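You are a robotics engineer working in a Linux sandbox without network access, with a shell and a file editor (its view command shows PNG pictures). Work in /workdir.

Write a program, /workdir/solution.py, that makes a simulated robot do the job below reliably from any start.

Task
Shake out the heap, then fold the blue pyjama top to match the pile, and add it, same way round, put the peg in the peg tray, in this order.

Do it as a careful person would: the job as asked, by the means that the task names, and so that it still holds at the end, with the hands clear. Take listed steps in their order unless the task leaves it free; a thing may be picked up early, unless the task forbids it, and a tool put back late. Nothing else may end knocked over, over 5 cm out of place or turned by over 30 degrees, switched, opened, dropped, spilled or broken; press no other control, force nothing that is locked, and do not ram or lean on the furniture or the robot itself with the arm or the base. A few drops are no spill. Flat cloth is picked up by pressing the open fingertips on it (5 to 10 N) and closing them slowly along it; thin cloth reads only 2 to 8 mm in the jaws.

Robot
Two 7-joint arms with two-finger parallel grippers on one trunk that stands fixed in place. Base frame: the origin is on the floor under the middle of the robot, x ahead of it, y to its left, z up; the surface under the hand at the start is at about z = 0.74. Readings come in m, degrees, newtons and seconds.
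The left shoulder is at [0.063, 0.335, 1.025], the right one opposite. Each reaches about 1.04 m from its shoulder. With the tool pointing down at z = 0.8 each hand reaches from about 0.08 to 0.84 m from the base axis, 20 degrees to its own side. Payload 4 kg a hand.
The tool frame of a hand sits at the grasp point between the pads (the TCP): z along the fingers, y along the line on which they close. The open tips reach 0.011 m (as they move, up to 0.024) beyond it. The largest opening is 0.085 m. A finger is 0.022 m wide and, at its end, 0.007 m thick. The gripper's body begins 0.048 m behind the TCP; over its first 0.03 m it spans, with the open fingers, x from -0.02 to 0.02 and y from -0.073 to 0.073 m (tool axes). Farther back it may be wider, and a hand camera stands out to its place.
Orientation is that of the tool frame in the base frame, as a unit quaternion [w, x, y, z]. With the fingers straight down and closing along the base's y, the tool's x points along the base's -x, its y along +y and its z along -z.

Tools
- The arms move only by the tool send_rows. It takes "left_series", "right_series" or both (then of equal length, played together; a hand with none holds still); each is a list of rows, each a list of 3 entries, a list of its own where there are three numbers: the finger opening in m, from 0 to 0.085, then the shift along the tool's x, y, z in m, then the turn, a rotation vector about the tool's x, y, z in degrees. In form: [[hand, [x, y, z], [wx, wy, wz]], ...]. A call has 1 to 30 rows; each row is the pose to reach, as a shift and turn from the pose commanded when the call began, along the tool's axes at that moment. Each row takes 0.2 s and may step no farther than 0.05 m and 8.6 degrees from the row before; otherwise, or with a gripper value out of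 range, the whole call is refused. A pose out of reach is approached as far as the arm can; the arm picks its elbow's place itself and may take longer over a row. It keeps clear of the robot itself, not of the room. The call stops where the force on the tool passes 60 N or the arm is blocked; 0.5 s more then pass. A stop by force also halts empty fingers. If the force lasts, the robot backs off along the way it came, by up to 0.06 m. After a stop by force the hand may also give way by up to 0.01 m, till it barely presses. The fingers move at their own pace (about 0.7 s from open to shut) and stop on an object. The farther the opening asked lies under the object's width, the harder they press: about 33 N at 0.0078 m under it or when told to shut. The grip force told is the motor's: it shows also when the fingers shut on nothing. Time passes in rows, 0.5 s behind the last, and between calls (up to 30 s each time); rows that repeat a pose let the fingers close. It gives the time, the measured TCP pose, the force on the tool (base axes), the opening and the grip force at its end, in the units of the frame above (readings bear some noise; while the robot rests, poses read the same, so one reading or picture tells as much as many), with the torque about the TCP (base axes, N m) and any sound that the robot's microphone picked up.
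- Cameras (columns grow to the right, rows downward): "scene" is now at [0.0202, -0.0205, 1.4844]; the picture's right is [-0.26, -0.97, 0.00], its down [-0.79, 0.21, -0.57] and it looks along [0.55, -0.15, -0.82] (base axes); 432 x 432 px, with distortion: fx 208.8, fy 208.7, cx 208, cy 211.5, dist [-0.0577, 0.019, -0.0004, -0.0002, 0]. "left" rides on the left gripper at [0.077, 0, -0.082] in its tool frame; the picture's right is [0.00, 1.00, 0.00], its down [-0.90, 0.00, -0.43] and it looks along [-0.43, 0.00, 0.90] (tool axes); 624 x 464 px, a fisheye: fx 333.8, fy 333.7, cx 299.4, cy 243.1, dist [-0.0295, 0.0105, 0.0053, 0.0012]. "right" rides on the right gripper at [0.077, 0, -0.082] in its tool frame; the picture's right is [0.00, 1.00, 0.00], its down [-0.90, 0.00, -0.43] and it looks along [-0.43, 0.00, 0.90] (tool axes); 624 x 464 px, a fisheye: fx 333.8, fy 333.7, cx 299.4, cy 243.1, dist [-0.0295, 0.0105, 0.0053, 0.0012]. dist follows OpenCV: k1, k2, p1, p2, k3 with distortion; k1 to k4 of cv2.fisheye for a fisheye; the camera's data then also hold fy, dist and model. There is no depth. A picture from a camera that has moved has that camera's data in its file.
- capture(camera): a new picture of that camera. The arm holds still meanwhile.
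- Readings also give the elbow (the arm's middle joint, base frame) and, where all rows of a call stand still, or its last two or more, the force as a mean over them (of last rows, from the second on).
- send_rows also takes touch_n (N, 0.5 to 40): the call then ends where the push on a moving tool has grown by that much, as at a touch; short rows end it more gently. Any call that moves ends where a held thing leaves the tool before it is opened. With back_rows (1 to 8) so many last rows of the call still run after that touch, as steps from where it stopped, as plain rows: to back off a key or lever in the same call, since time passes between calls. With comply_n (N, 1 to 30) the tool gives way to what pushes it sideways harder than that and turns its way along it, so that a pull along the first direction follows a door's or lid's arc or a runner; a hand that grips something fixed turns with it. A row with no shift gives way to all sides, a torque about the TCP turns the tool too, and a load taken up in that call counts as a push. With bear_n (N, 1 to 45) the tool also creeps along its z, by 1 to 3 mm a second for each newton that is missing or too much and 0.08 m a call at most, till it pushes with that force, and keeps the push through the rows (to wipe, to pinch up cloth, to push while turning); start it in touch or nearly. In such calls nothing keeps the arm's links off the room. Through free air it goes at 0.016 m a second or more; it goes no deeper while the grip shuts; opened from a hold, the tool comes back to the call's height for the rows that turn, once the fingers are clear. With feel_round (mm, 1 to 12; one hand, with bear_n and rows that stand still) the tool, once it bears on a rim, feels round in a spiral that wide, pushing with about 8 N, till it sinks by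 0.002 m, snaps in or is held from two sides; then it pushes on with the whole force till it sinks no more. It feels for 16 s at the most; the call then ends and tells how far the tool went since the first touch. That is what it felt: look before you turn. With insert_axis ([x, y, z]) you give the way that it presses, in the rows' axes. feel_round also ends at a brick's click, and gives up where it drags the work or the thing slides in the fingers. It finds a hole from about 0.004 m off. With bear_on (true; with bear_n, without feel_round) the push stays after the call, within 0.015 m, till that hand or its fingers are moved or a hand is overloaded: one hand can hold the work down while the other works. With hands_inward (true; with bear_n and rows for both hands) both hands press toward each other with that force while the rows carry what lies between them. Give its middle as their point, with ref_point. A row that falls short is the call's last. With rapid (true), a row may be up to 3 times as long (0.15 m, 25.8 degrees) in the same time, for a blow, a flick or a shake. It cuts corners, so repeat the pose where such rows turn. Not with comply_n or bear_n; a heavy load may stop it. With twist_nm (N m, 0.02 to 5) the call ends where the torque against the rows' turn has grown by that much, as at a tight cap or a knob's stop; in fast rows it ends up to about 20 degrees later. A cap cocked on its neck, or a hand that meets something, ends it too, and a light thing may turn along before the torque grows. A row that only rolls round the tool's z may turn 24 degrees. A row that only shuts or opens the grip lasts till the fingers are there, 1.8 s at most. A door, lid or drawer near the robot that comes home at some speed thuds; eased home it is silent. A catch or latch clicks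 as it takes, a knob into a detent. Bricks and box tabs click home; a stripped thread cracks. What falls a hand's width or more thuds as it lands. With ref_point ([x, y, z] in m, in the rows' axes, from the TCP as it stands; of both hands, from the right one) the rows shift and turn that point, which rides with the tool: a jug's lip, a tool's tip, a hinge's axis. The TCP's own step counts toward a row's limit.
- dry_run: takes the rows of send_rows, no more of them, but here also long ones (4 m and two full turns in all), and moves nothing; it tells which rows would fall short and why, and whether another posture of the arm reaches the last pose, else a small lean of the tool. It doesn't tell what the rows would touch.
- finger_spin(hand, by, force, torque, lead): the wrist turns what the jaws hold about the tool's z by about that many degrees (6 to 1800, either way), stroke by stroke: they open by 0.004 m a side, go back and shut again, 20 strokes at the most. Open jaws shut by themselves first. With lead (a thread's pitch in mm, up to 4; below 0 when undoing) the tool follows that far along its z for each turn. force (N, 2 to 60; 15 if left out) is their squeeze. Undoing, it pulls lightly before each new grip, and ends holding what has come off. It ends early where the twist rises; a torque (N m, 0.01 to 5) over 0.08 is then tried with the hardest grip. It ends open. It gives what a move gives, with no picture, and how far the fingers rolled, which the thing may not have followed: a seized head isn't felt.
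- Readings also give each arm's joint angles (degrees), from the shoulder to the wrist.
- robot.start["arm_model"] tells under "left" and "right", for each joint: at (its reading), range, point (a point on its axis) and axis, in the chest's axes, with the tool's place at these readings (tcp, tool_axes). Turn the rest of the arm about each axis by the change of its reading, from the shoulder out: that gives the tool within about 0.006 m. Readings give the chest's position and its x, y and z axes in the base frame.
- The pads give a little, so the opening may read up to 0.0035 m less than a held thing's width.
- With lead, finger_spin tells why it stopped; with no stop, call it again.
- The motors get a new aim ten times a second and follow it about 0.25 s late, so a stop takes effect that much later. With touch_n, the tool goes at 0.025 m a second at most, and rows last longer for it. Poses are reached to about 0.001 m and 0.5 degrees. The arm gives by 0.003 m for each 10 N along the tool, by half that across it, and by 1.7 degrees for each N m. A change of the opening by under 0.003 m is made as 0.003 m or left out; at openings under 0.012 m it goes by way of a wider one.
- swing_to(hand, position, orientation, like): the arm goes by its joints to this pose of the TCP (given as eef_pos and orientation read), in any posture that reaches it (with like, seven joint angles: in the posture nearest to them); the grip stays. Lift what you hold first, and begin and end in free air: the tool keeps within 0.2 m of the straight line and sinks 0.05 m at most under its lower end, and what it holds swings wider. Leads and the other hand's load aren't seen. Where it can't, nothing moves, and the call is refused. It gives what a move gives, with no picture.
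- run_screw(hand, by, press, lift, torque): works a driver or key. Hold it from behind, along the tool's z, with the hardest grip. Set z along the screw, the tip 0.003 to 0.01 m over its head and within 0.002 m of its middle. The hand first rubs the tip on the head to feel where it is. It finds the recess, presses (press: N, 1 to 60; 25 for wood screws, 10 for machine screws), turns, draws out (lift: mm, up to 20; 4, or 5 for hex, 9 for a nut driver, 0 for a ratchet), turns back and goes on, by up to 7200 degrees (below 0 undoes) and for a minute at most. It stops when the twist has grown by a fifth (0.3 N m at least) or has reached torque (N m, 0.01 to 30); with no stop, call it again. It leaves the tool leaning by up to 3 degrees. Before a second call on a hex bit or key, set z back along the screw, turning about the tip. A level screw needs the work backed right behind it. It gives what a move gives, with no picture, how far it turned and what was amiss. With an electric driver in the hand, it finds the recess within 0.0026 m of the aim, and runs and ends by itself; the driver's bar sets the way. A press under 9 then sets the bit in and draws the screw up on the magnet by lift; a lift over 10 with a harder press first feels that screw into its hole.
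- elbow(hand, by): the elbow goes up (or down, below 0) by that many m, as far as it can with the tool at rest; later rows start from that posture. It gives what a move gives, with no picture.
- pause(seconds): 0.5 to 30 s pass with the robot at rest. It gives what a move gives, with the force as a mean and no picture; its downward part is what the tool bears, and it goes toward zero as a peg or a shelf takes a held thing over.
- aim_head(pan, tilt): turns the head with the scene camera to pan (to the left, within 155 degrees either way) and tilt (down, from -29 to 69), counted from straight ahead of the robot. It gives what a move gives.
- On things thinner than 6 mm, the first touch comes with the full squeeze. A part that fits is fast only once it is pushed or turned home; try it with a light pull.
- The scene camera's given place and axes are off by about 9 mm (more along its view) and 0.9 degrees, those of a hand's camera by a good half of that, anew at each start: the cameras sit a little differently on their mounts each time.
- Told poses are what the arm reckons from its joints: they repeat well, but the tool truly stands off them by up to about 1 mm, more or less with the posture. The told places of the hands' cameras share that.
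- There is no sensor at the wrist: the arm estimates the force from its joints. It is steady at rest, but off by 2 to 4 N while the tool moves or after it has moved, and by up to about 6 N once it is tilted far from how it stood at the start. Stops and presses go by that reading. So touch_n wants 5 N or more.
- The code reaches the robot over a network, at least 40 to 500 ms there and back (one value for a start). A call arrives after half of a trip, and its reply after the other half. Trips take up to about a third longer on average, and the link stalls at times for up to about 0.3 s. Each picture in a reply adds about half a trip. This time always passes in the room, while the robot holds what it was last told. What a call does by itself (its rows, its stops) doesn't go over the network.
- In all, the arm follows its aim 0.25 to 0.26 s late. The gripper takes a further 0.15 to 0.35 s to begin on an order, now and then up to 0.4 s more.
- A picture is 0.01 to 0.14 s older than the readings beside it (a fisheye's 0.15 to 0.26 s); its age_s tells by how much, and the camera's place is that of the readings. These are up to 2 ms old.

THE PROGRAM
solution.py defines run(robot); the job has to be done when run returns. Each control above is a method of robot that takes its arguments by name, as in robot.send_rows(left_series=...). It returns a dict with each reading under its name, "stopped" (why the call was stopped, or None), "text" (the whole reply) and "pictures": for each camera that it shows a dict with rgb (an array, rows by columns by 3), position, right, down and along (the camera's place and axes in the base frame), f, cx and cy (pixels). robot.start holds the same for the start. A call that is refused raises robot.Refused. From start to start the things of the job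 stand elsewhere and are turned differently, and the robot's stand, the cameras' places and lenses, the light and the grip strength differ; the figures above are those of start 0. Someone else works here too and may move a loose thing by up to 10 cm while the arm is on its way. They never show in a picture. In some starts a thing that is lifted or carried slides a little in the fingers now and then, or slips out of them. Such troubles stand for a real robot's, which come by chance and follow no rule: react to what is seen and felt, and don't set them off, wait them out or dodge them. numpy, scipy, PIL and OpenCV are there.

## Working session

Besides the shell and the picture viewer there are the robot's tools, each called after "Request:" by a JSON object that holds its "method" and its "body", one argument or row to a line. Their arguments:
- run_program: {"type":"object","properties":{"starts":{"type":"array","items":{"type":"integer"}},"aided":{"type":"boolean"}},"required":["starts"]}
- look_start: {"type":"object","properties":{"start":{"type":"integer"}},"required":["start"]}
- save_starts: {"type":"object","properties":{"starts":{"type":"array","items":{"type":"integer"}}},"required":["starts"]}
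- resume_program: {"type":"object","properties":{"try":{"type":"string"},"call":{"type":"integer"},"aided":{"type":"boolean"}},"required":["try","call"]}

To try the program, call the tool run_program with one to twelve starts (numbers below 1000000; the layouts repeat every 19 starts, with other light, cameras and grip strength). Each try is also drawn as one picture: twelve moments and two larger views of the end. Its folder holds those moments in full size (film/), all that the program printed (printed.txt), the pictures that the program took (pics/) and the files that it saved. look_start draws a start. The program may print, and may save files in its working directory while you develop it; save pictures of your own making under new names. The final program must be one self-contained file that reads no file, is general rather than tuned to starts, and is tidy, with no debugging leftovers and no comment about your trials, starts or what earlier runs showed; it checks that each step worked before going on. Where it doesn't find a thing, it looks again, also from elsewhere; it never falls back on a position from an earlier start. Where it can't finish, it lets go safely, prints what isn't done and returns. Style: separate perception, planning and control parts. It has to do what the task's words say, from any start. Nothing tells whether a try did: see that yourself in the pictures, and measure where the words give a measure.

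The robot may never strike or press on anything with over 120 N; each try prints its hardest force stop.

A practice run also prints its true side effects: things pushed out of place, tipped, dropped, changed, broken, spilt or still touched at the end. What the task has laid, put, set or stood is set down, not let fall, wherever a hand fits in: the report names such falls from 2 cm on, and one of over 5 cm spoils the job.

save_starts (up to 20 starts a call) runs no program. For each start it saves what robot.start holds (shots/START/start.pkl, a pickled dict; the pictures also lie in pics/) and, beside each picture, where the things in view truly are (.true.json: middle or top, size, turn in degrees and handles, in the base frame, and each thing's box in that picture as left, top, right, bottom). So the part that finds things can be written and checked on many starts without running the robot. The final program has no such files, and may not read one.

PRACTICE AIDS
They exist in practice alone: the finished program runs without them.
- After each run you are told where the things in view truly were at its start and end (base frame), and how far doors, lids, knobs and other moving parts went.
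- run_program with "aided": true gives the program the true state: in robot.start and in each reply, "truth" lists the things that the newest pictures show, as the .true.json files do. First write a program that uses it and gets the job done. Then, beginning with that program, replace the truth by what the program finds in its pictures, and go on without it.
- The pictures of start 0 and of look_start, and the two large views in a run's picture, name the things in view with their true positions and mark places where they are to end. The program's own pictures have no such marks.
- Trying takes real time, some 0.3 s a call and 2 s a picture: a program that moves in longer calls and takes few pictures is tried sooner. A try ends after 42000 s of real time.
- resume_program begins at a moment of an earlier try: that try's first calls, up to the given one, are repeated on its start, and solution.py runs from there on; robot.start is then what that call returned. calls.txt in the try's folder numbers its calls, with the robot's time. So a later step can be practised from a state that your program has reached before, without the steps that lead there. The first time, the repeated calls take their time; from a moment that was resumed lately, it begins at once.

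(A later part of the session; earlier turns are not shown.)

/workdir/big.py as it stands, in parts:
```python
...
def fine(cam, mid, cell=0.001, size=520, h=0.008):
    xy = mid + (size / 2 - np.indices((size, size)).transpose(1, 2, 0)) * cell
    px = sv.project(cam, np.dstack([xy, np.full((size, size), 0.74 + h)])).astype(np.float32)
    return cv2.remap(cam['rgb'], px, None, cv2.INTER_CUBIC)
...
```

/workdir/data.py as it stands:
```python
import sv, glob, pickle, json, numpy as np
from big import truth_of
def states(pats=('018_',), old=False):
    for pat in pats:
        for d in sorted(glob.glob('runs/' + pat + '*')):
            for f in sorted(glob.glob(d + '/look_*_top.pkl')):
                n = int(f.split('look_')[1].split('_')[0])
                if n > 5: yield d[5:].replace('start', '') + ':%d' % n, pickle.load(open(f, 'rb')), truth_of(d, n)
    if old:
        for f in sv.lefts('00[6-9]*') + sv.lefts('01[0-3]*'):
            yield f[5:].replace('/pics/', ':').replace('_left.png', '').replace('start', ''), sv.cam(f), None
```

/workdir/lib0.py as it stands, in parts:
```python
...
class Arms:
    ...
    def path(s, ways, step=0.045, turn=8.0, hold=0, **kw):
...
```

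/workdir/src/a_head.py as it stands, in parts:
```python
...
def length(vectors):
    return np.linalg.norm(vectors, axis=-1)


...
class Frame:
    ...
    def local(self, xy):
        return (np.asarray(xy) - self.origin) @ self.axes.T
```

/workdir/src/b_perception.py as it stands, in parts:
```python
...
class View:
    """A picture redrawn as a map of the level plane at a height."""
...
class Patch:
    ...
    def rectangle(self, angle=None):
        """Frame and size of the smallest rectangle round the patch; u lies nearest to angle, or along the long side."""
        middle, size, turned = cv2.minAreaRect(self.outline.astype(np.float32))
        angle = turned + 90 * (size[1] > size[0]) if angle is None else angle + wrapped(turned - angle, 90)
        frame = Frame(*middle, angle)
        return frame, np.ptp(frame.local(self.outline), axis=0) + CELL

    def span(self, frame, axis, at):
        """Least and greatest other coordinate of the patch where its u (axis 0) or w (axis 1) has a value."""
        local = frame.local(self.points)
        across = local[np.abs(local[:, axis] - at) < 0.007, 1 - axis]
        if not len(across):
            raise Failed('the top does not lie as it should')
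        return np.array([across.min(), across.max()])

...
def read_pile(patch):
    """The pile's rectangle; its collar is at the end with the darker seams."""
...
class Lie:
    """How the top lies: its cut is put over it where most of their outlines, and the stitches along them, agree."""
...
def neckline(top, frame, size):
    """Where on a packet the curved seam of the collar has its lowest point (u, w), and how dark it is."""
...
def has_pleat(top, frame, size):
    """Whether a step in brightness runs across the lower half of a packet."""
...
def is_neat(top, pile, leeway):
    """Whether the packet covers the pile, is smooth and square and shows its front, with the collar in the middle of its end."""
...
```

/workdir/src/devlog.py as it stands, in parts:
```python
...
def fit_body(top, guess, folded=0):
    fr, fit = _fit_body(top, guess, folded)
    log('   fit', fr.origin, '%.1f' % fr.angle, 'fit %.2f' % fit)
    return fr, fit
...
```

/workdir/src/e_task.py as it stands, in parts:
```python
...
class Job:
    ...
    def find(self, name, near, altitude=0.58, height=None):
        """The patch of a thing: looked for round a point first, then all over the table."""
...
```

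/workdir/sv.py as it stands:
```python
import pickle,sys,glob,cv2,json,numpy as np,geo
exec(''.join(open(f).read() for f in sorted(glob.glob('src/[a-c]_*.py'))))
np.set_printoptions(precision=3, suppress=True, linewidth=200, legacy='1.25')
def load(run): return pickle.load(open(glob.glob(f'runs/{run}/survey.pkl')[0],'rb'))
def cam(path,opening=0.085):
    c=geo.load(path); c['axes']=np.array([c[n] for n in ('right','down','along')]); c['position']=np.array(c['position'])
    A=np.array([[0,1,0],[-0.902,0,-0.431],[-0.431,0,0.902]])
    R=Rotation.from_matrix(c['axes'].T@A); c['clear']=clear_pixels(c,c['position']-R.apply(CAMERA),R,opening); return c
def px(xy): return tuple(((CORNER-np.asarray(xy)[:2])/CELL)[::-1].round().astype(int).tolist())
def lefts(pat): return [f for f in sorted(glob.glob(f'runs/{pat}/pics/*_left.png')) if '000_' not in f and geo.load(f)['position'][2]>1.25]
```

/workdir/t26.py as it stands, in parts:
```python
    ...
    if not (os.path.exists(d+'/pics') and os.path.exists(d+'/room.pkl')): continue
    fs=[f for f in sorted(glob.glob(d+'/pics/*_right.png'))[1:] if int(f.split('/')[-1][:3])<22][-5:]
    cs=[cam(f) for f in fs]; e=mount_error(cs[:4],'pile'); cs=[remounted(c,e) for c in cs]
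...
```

```bash
cd /workdir; ls runs/038_start109 runs/038_start109/film; ls runs/038_start109/pics | grep png | tr '\n' ' '; head -c 1500 runs/038_start109/calls.txt; cat t6.py | head -20
```

```text
runs/038_start109:
calls.txt
film
film.png
pics
printed.txt
solution.py

runs/038_start109/film:
00_0s.png
01_80s.png
02_108s.png
03_171s.png
04_221s.png
05_311s.png
06_395s.png
07_569s.png
08_707s.png
09_984s.png
10_1162s.png
11_1332s.png
000_left.png 000_right.png 000_scene.png 004_right.png 006_right.png 008_right.png 011_right.png 014_right.png 016_right.png 020_left.png 022_left.png 024_left.png 027_left.png 030_left.png 032_left.png 050_left.png 071_left.png 073_left.png 093_left.png 113_left.png 115_left.png 134_left.png 151_left.png 167_left.png 183_left.png 199_left.png 203_right.png 220_right.png 224_left.png 226_left.png 229_right.png 258_left.png 271_left.png 289_left.png 291_left.png 293_left.png 310_left.png 328_left.png 345_left.png 361_left.png 382_left.png 396_left.png 416_left.png 420_right.png 435_right.png 438_right.png 440_right.png 442_right.png 444_right.png 447_right.png 452_right.png 459_right.png 460_right.png 1 4.7 s swing_to
2 18.2 s swing_to
3 18.2 s capture
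4 20.8 s swing_to
5 20.9 s capture
6 22.9 s swing_to
7 22.9 s capture
8 33.9 s swing_to
9 33.9 s capture
10 46.1 s swing_to
11 46.1 s capture
12 48.5 s swing_to
13 48.5 s capture
14 50.8 s swing_to
15 53.7 s swing_to
16 53.8 s capture
17 55.6 s swing_to
18 55.6 s capture
19 58.5 s swing_to
20 58.6 s capture
21 68.8 s swing_to
22 68.9 s capture
23 80.3 s swing_to
24 80.4 s capture
25 82.5 s swing_to
26 82.6 s capture
27 85.0 s send_rows
28 87.7 s swing_to
29 89.5 s send_rows
30 93.4 s send_rows
31 96.0 s send_rows
32 98.0 s send_rows
33 102.2 s send_rows
34 107.2 s send_rows
35 108.3 s send_rows
36 109.9 s send_rows
37 113.2 s swing_to
38 114.7 s send_rows
39 114.8 s capture
40 117.7 s send_rows
41 120.4 s swing_to
42 129.7 s swing_to
43 131.5 s send_rows
44 139.2 s send_rows
45 141.1 s send_rows
46 144.1 s send_rows
47 149.2 s send_rows
48 152.4 s send_rows
49 157.0 s send_rows
50 158.8 s send_rows
51 160.3 s send_rows
52 165.2 s swing_to
53 171.4 s swing_to
54 173.0 s send_rows
55 173.0 s capture
56 174.9 s swing_to
57 175.0 s capture
58 178.1 s send_rows
59 180.6 s swing_to
60 187.9 s swing_to
61 189.8 s send_rows
62 197.6 s send_rows
63 199.3 s send_rows
64 202.0 s send_rows
65 204.9 s send_rows
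66 208.1 s send_rows
67 212.7 s send_rows
68 214.5 s send_rows
69 216.2 s send_rows
70 221.3 s swing_to
71 224.9 s swing_to
72 226.5 s send_rows
73 226.5 s capture
74 230.0 s send_rows
75 233.1 s swing_to
76 244.4 s swing_to
77 24from sv import *
import data
def room_of(run):
    r = pickle.load(open(glob.glob('runs/' + run + '*/room.pkl')[0], 'rb'))
    room = Room(r['edge'], r['others'] < 0.001, read_pile(View(r['pilecam'], r['pileh']).find('pile'))); room.edge = r['edge']
    return Planner({h: Arm(r['start'], h) for h in HANDS}, room)
if __name__ == '__main__':
  pl = room_of(sys.argv[1])
  for name, c, T in data.states(sys.argv[1:], old='old' in sys.argv):
    top = View(c, 0.004).find('top')
    if not top or top.area < 0.07: continue
    lie = Lie(top); out = []
    for h in open_edges(pl.room, lie):
        ways = {'hem': ways_by_hem}.get(h.kind, ways_by_two_points)(pl.room, top, h)
        out.append('%s t%.0f %s' % (h.kind, turn_to_face(h.points), ['%.1f' % pl.cheapest(w)[0] for w in ways]))
    print(name, 'up' if top.shows_print() else 'down', 'fit %.2f' % fit_body(top, lie.frame)[1], [[int(1000 * lie.corner(n, s)[1]) for s in (1, -1)] for n in CORNERS], *out)
```

View /workdir/runs/038_start109/film.png

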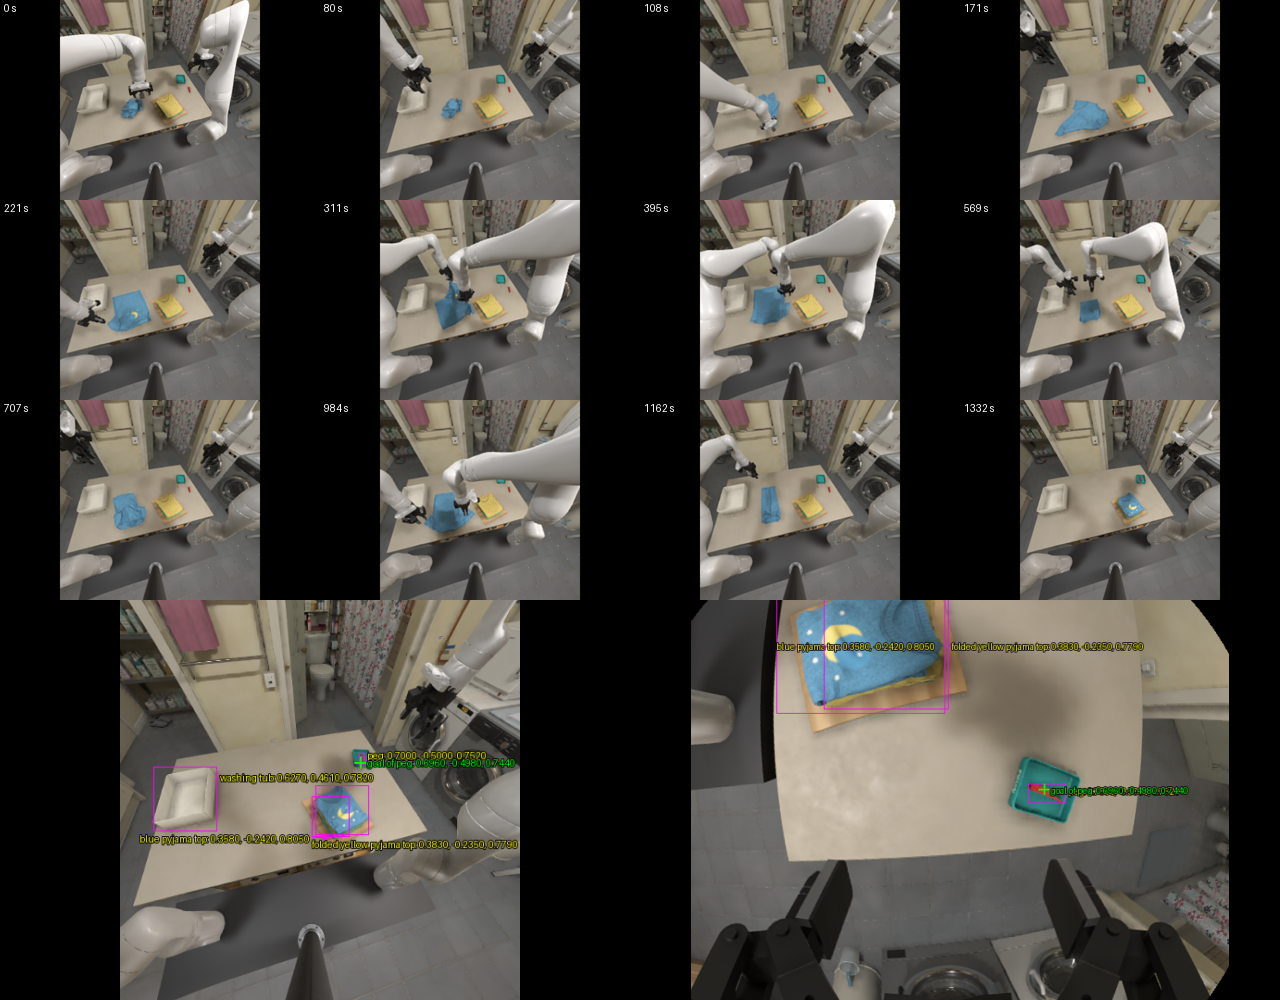

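```bash
cd /workdir && cat > u1.py <<'E'
"""un-aided runs: all looks at the packet on the pile. u1.py RUN [final|rest]"""
from sv import *
import re,os
from big import fine
from multiprocessing import Pool
def one(d):
    out=[]; pile=None
    for f in sorted(glob.glob(d+'/pics/*_right.png'))[1:]:
        j=json.load(open(f[:-4]+'.json'))
        if abs(j['position'][2]-1.19)>0.01: continue
        c=cam(f); p=View(c,0.037).find('pile')
        if p and p.whole and p.area>0.03: pile=read_pile(p); continue
        top=View(c,0.057).find('top')
        if not (pile and top and length(top.middle-pile.frame.origin)<0.08): continue
        frame,size=top.rectangle(pile.frame.angle); (u,w),dk=neckline(top,frame,size)
        sides = np.abs([top.span(frame, 0, x) for x in np.linspace(-0.4, 0.35, 16) * size[0]])
        e=pile.frame.local(top.outline); e=np.r_[e.min(0)+pile.size/2,e.max(0)-pile.size/2]; name=d.split('start')[1]+':'+os.path.basename(f)[:3]
        txt=f'{name} size {size} turn {frame.angle-pile.frame.angle:.0f} fill {top.area/size.prod():.2f} bulge {(sides-np.median(sides,0)).max(0)} neck depth {size[0]/2-u:.3f} w {w:.3f} dark {dk:.3f} edges {(e*1000).round().astype(int)} pleat {has_pleat(top,frame,size)} neat {is_neat(top,pile,0.75)}'
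        im=np.ascontiguousarray(fine(c,top.middle,0.0006,h=0.065)[...,::-1]); im=np.clip((im.astype(float)-40)*1.35,0,255).astype(np.uint8); cv2.putText(im,name,(5,20),0,0.7,(0,0,255),2)
        out.append((txt,im))
    return out
if __name__=='__main__':
    R=Pool(4).map(one,sorted(glob.glob('runs/'+sys.argv[1]+'*')))
    for r in R:
        for t,i in r: print(t,'FINAL' if t==r[-1][0] else '')
    for f,ims in (('a',[r[-1][1] for r in R if r]),('b',[i for r in R for t,i in r[:-1]])):
        while len(ims)%3: ims.append(ims[0]*0)
        if ims: cv2.imwrite(f'view/{f}.png',np.vstack([np.hstack(ims[i:i+3]) for i in range(0,len(ims),3)]))
E
python3 u1.py 038
```

```text
101:275 size [0.232 0.188] turn -2 fill 0.87 bulge [0.005 0.004] neck depth 0.043 w -0.004 dark 0.052 edges [ 7  0  8 -1] pleat False neat True FINAL
102:187 size [0.227 0.189] turn 1 fill 0.89 bulge [0.009 0.003] neck depth 0.047 w 0.006 dark 0.050 edges [ 5 -3  7  0] pleat False neat True FINAL
103:208 size [0.226 0.194] turn -4 fill 0.87 bulge [0.009 0.007] neck depth 0.055 w -0.006 dark 0.047 edges [  0 -15   3  -5] pleat False neat True FINAL
104:249 size [0.23  0.198] turn -0 fill 0.91 bulge [0.004 0.004] neck depth 0.041 w -0.006 dark 0.059 edges [ 1 -7  3  4] pleat False neat True FINAL
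105:511 size [0.224 0.181] turn -7 fill 0.90 bulge [0.003 0.007] neck depth 0.045 w -0.020 dark 0.056 edges [  5 -14   2 -11] pleat True neat False FINAL
106:253 size [0.222 0.176] turn 4 fill 0.86 bulge [0.012 0.002] neck depth 0.051 w 0.010 dark 0.053 edges [-6  8 -2 -3] pleat True neat False FINAL
107:798 size [0.235 0.196] turn 0 fill 0.89 bulge [0.007 0.006] neck depth 0.055 w 0.008 dark 0.058 edges [ 1 -6  4 -1] pleat False neat True FINAL
108:825 size [0.235 0.188] turn 1 fill 0.91 bulge [0.002 0.002] neck depth 0.061 w 0.018 dark 0.050 edges [ 9  0 15  4] pleat False neat False FINAL
109:220 size [0.235 0.18 ] turn -5 fill 0.91 bulge [0.003 0.002] neck depth 0.053 w -0.004 dark 0.052 edges [ 0 -8 12 -6] pleat True neat False 
109:435 size [0.219 0.18 ] turn -1 fill 0.89 bulge [0.001 0.005] neck depth 0.077 w -0.002 dark 0.047 edges [ -3   8 -15   1] pleat False neat True FINAL
110:239 size [0.216 0.187] turn -1 fill 0.90 bulge [0.007 0.002] neck depth 0.051 w 0.010 dark 0.040 edges [ 6 -5 -1 -2] pleat False neat True FINAL
111:203 size [0.226 0.199] turn 2 fill 0.89 bulge [0.005 0.001] neck depth 0.053 w -0.002 dark 0.061 edges [-5 -3 -4  9] pleat False neat True FINAL
```

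View /workdir/view/a.png

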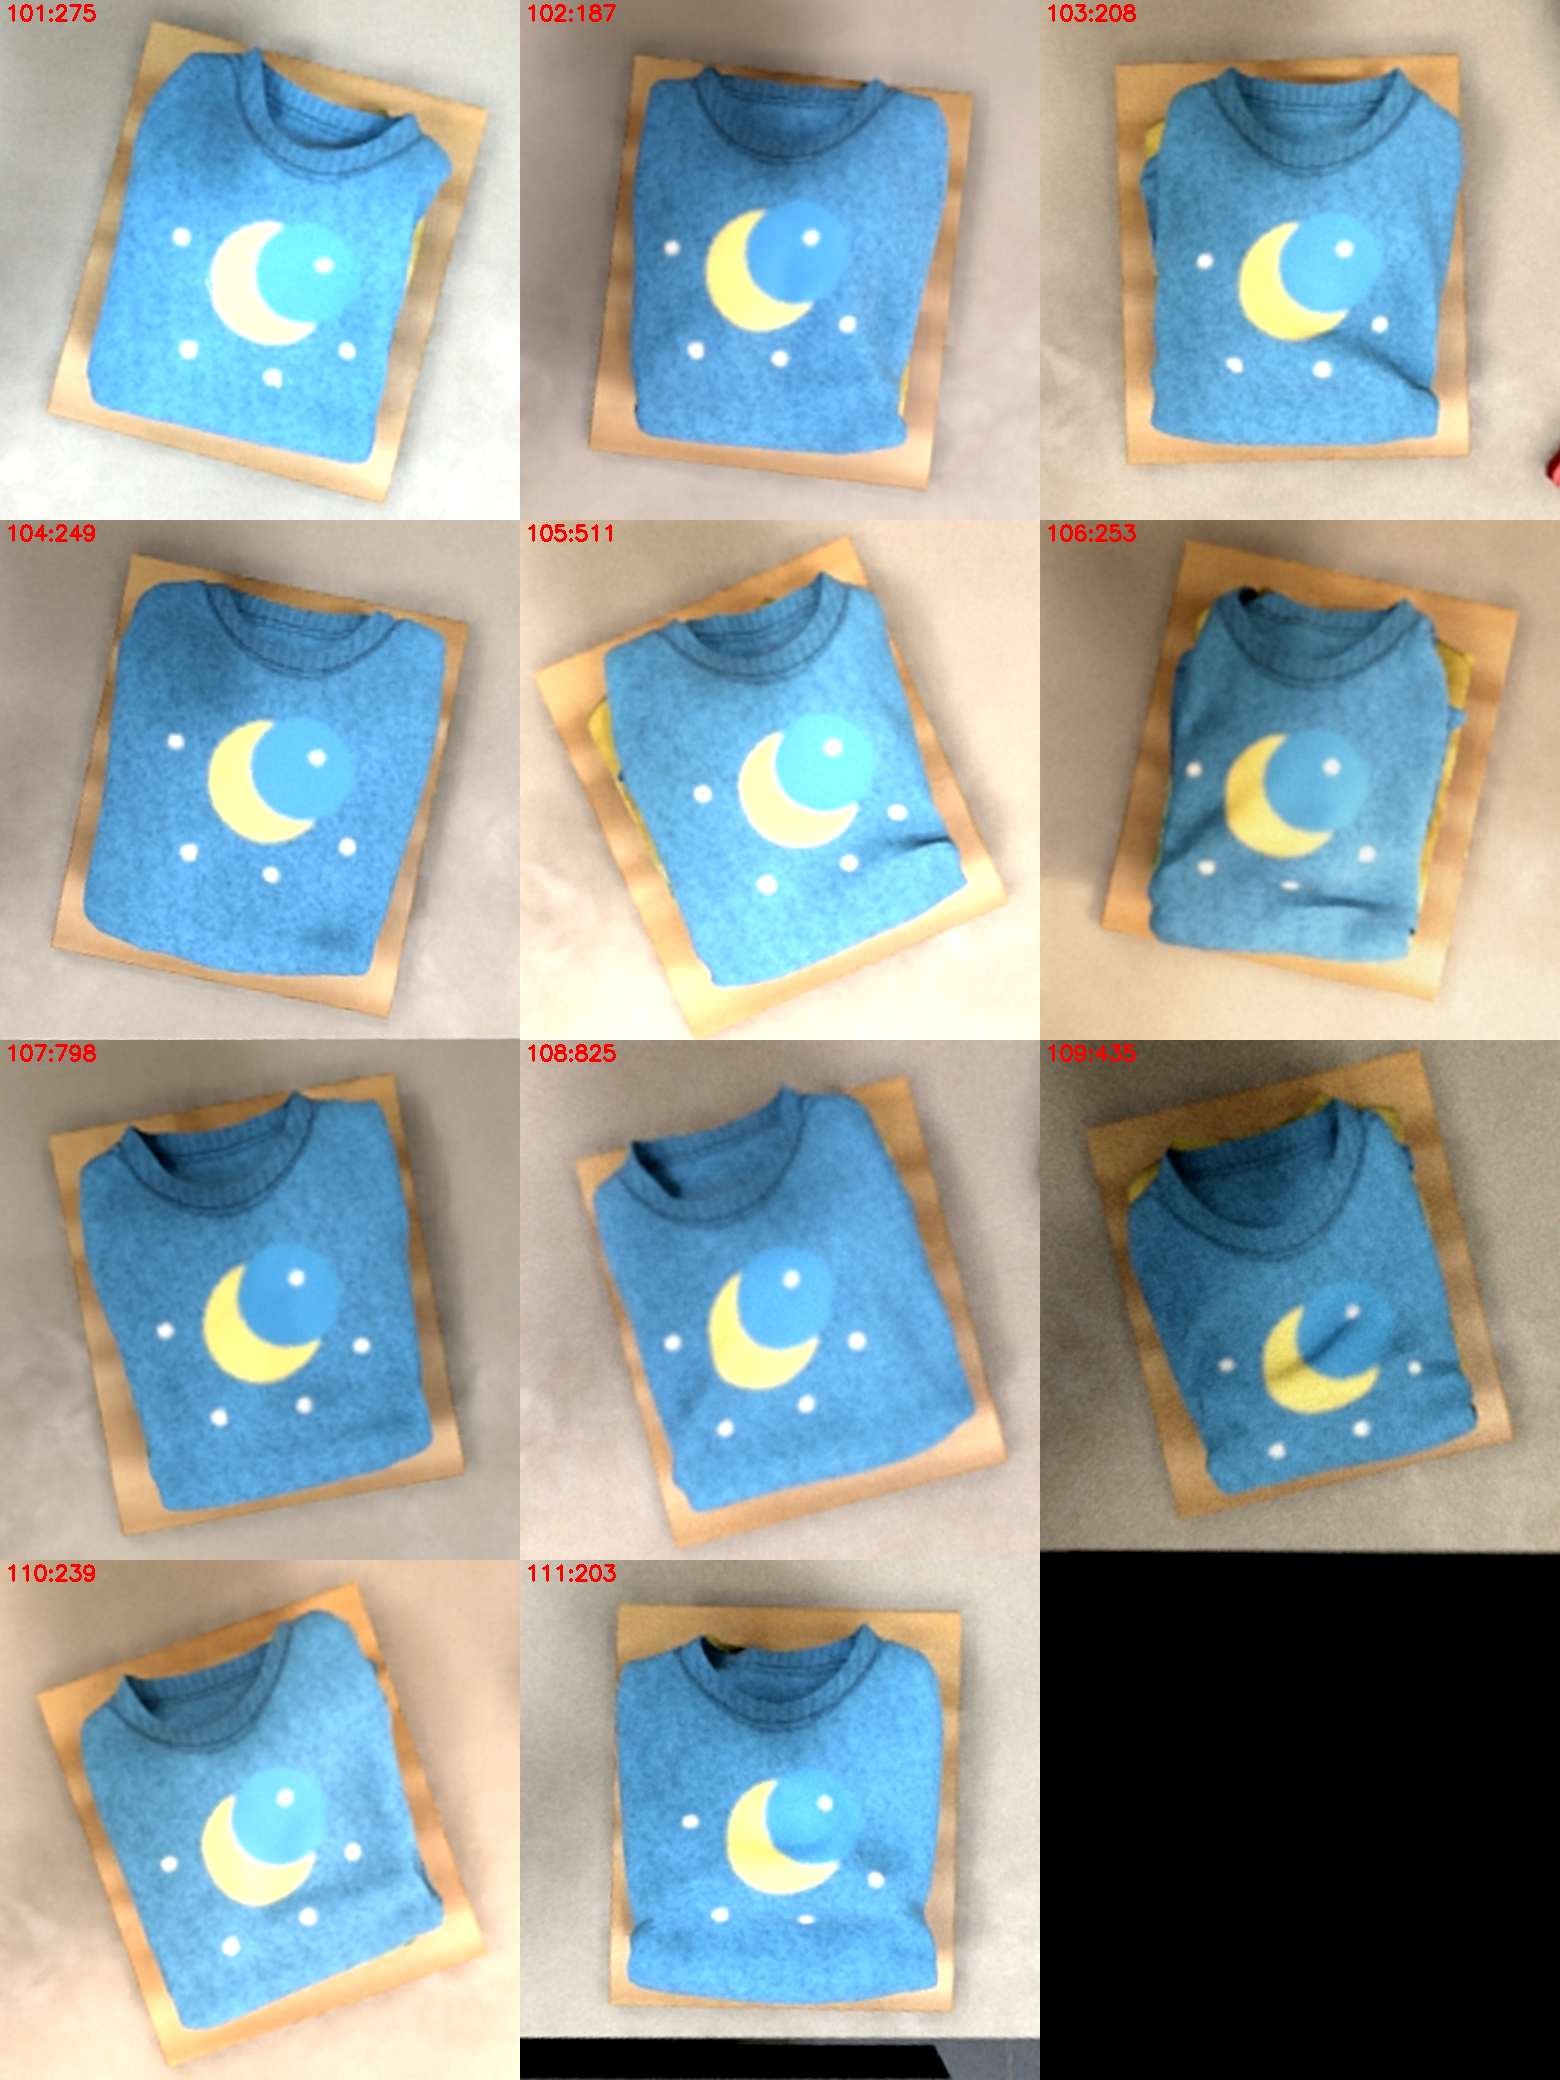

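```bash
cd /workdir && for s in 105 106 107 108 112; do echo $s $(ls runs/038_start$s/pics | grep -c png) $(grep -c capture runs/038_start$s/calls.txt); ls runs/038_start$s/pics | grep png | tail -16 | tr '\n' ' '; echo; done; cat > u2.py <<'E'
"""u2.py RUN: all pictures of the top in an un-aided run -> view/a.png"""
from sv import *
import os
from big import fine
from multiprocessing import Pool
def one(f):
    c=cam(f)
    try: v=View(c,0.004)
    except Failed: return
    top=v.find('top')
    if not top or c['position'][2]<1.16: return
    im=np.ascontiguousarray(fine(c,(top.outline.min(0)+top.outline.max(0))/2,0.0026,size=220)[...,::-1]); t=''
    if top.area>0.09 and top.whole: t='%.2f'%fit_body(top,Lie(top).frame)[1]
    cv2.putText(im,'%s %.0f %s'%(os.path.basename(f)[:5],top.area*1000,t),(3,14),0,0.5,(0,0,255),1); return im
if __name__=='__main__':
    ims=[i for i in Pool(4).map(one,[f for f in sorted(glob.glob('runs/'+sys.argv[1]+'/pics/*t.png')) if int(os.path.basename(f)[:3])>30]) if i is not None]
    while len(ims)%8: ims.append(ims[0]*0)
    cv2.imwrite('view/%s.png'%(sys.argv[2] if len(sys.argv)>2 else 'a'),np.vstack([np.hstack(ims[i:i+8]) for i in range(0,len(ims),8)]))
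E
python3 u2.py 038_start107 a; python3 u2.py 038_start108 b
```

```text
105 75 72
598_left.png 600_left.png 616_left.png 630_left.png 645_left.png 659_left.png 663_right.png 679_right.png 681_right.png 683_right.png 685_right.png 687_right.png 690_right.png 695_right.png 702_right.png 703_right.png 
106 61 58
400_left.png 417_left.png 419_left.png 435_left.png 449_left.png 464_left.png 479_left.png 483_right.png 499_right.png 501_right.png 503_right.png 505_right.png 508_right.png 513_right.png 520_right.png 521_right.png 
107 73 70
703_left.png 720_left.png 735_left.png 749_left.png 764_left.png 778_left.png 782_right.png 798_right.png 800_right.png 802_right.png 804_right.png 806_right.png 809_right.png 814_right.png 821_right.png 822_right.png 
108 88 85
730_left.png 747_left.png 762_left.png 776_left.png 791_left.png 805_left.png 809_right.png 825_right.png 827_right.png 829_right.png 831_right.png 833_right.png 836_right.png 841_right.png 848_right.png 849_right.png 
112 39 36
174_left.png 176_left.png 191_left.png 193_left.png 209_left.png 225_left.png 230_right.png 246_right.png 248_right.png 250_right.png 252_right.png 255_right.png 258_right.png 263_right.png 270_right.png 271_right.png 
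```

View /workdir/view/a.png

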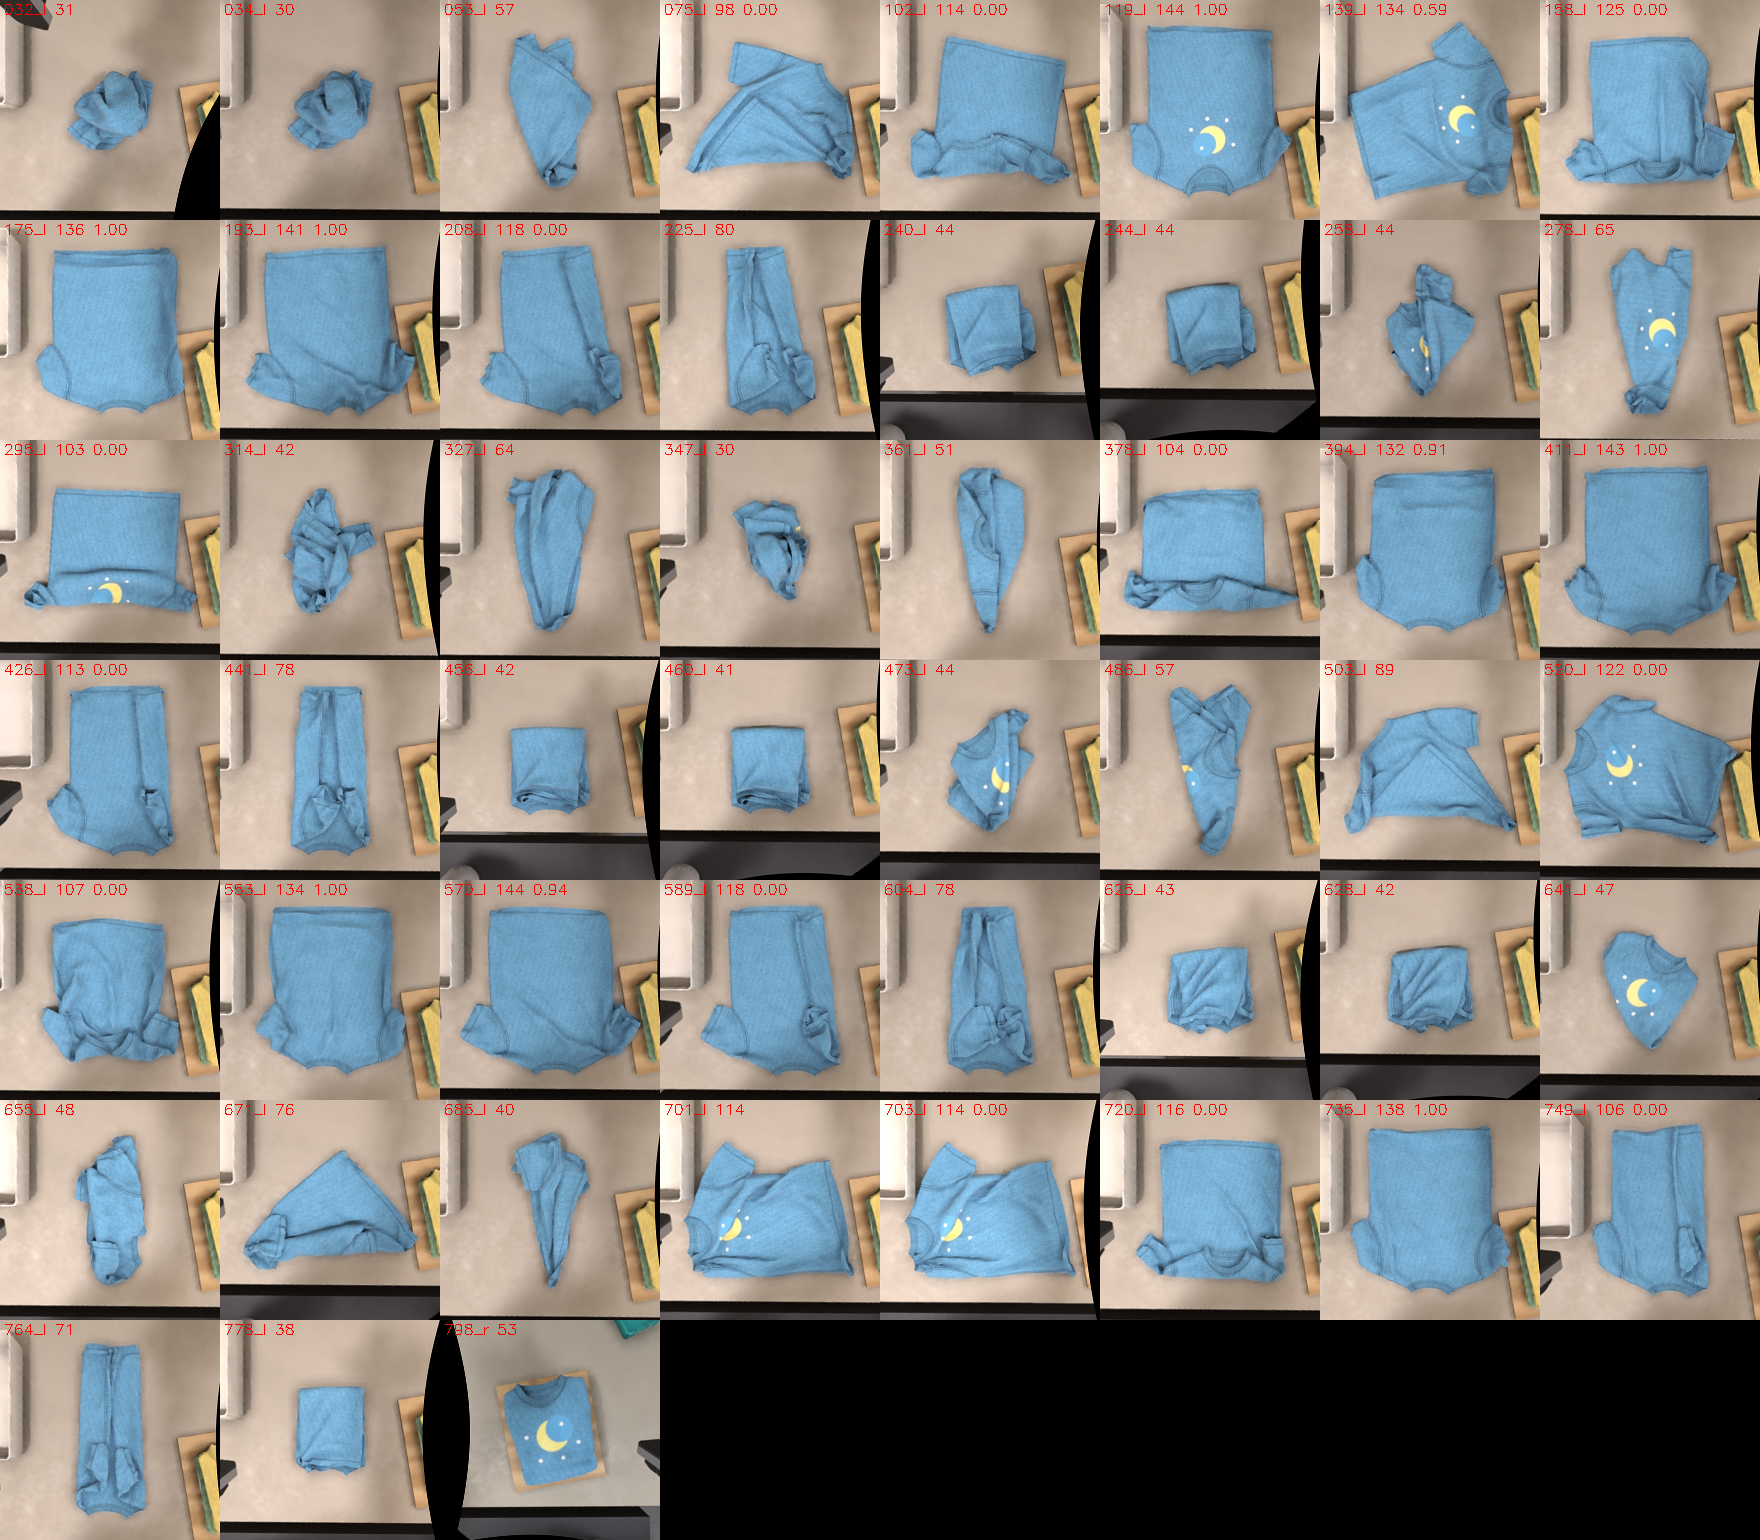

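View /workdir/view/b.png

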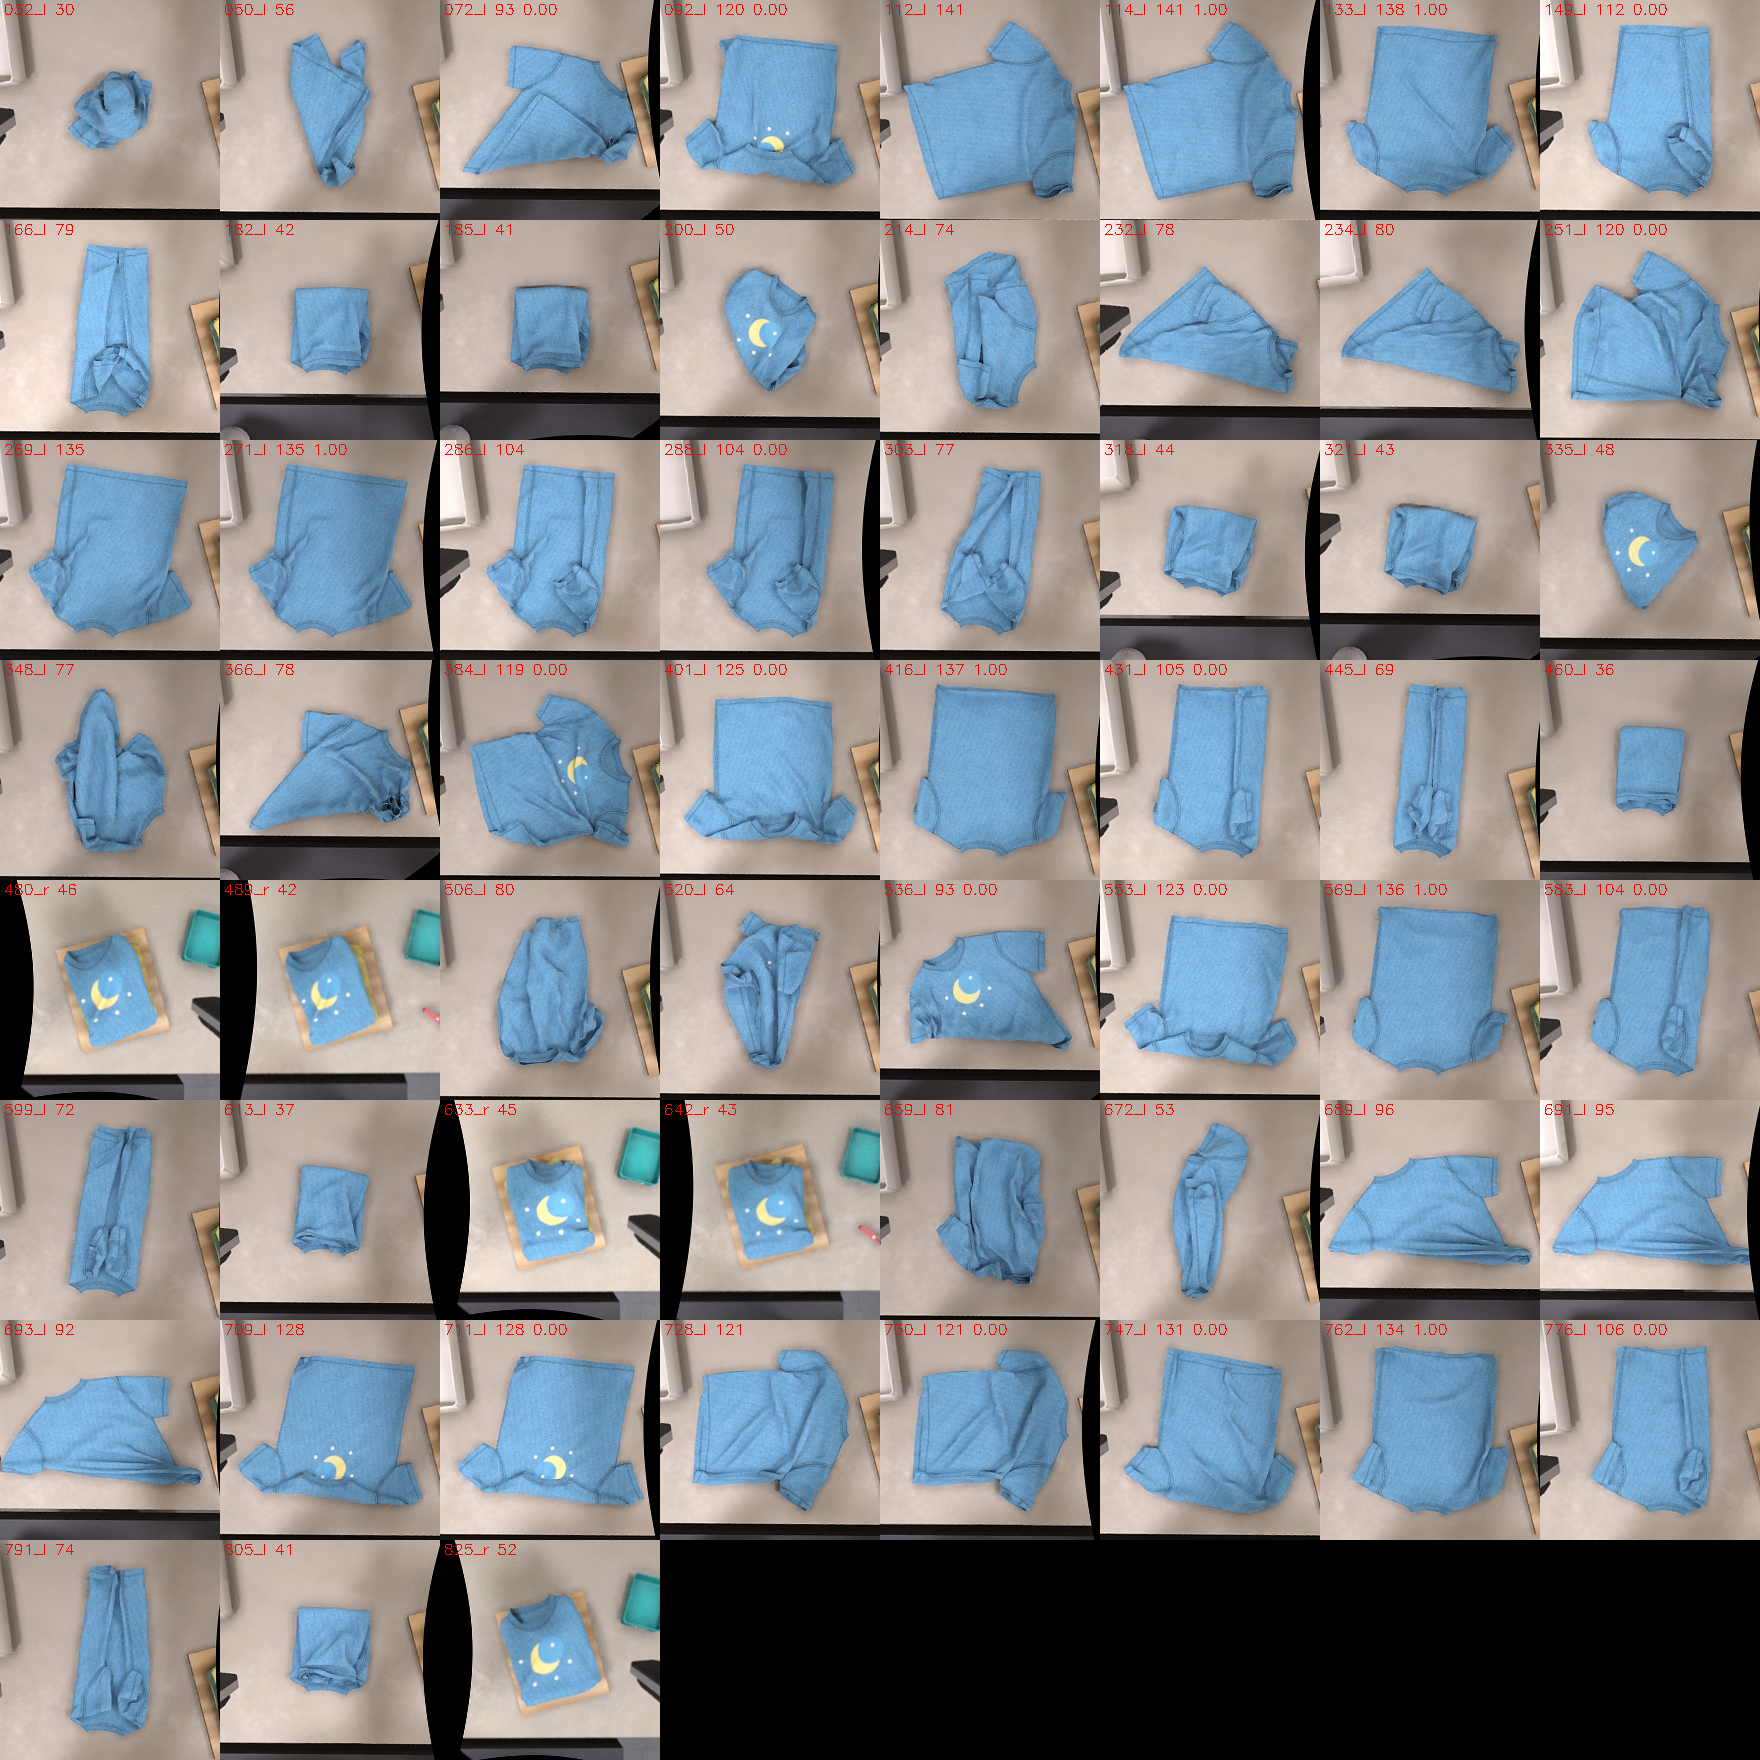

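```bash
cd /workdir && ls && cat u1.py && cmp solution.py old/solution_038.py && wc -l solution.py && ls -d */038* 038* 2>/dev/null
```

```text
__pycache__
big.py
big2.py
build.sh
cams.py
data.py
ed.py
ev.sh
ev2.sh
ex.py
flat.py
geo.py
kin.py
lg.sh
lib0.py
lint.py
looks.py
m1.py
m1.txt
m2.txt
mkexp.py
mock.py
mock2.py
old
pics
runs
sheet.py
shots
solution.py
src
start0
sv.py
t1.py
t10.py
t11.py
t12.py
t13.py
t14.py
t15.py
t16.py
t17.py
t18.py
t19.py
t2.py
t20.py
t21.py
t22.py
t23.py
t24.py
t25.py
t26.py
t27.py
t28.py
t29.py
t3.py
t30.py
t31.py
t32.py
t33.py
t34.py
t35.py
t36.py
t37.py
t38.py
t4.py
t5.py
t6.py
t7.py
t8.py
t9.py
u1.py
u2.py
view
xp.sh
zoom.py
"""un-aided runs: all looks at the packet on the pile. u1.py RUN [final|rest]"""
from sv import *
import re,os
from big import fine
from multiprocessing import Pool
def one(d):
    out=[]; pile=None
    for f in sorted(glob.glob(d+'/pics/*_right.png'))[1:]:
        j=json.load(open(f[:-4]+'.json'))
        if abs(j['position'][2]-1.19)>0.01: continue
        c=cam(f); p=View(c,0.037).find('pile')
        if p and p.whole and p.area>0.03: pile=read_pile(p); continue
        top=View(c,0.057).find('top')
        if not (pile and top and length(top.middle-pile.frame.origin)<0.08): continue
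        frame,size=top.rectangle(pile.frame.angle); (u,w),dk=neckline(top,frame,size)
        sides = np.abs([top.span(frame, 0, x) for x in np.linspace(-0.4, 0.35, 16) * size[0]])
        e=pile.frame.local(top.outline); e=np.r_[e.min(0)+pile.size/2,e.max(0)-pile.size/2]; name=d.split('start')[1]+':'+os.path.basename(f)[:3]
        txt=f'{name} size {size} turn {frame.angle-pile.frame.angle:.0f} fill {top.area/size.prod():.2f} bulge {(sides-np.median(sides,0)).max(0)} neck depth {size[0]/2-u:.3f} w {w:.3f} dark {dk:.3f} edges {(e*1000).round().astype(int)} pleat {has_pleat(top,frame,size)} neat {is_neat(top,pile,0.75)}'
        im=np.ascontiguousarray(fine(c,top.middle,0.0006,h=0.065)[...,::-1]); im=np.clip((im.astype(float)-40)*1.35,0,255).astype(np.uint8); cv2.putText(im,name,(5,20),0,0.7,(0,0,255),2)
        out.append((txt,im))
    return out
if __name__=='__main__':
    R=Pool(4).map(one,sorted(glob.glob('runs/'+sys.argv[1]+'*')))
    for r in R:
        for t,i in r: print(t,'FINAL' if t==r[-1][0] else '')
    for f,ims in (('a',[r[-1][1] for r in R if r]),('b',[i for r in R for t,i in r[:-1]])):
        while len(ims)%3: ims.append(ims[0]*0)
        if ims: cv2.imwrite(f'view/{f}.png',np.vstack([np.hstack(ims[i:i+3]) for i in range(0,len(ims),3)]))
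1297 solution.py
runs/038_start101
runs/038_start102
runs/038_start103
runs/038_start104
runs/038_start105
runs/038_start106
runs/038_start107
runs/038_start108
runs/038_start109
runs/038_start110
runs/038_start111
runs/038_start112
```

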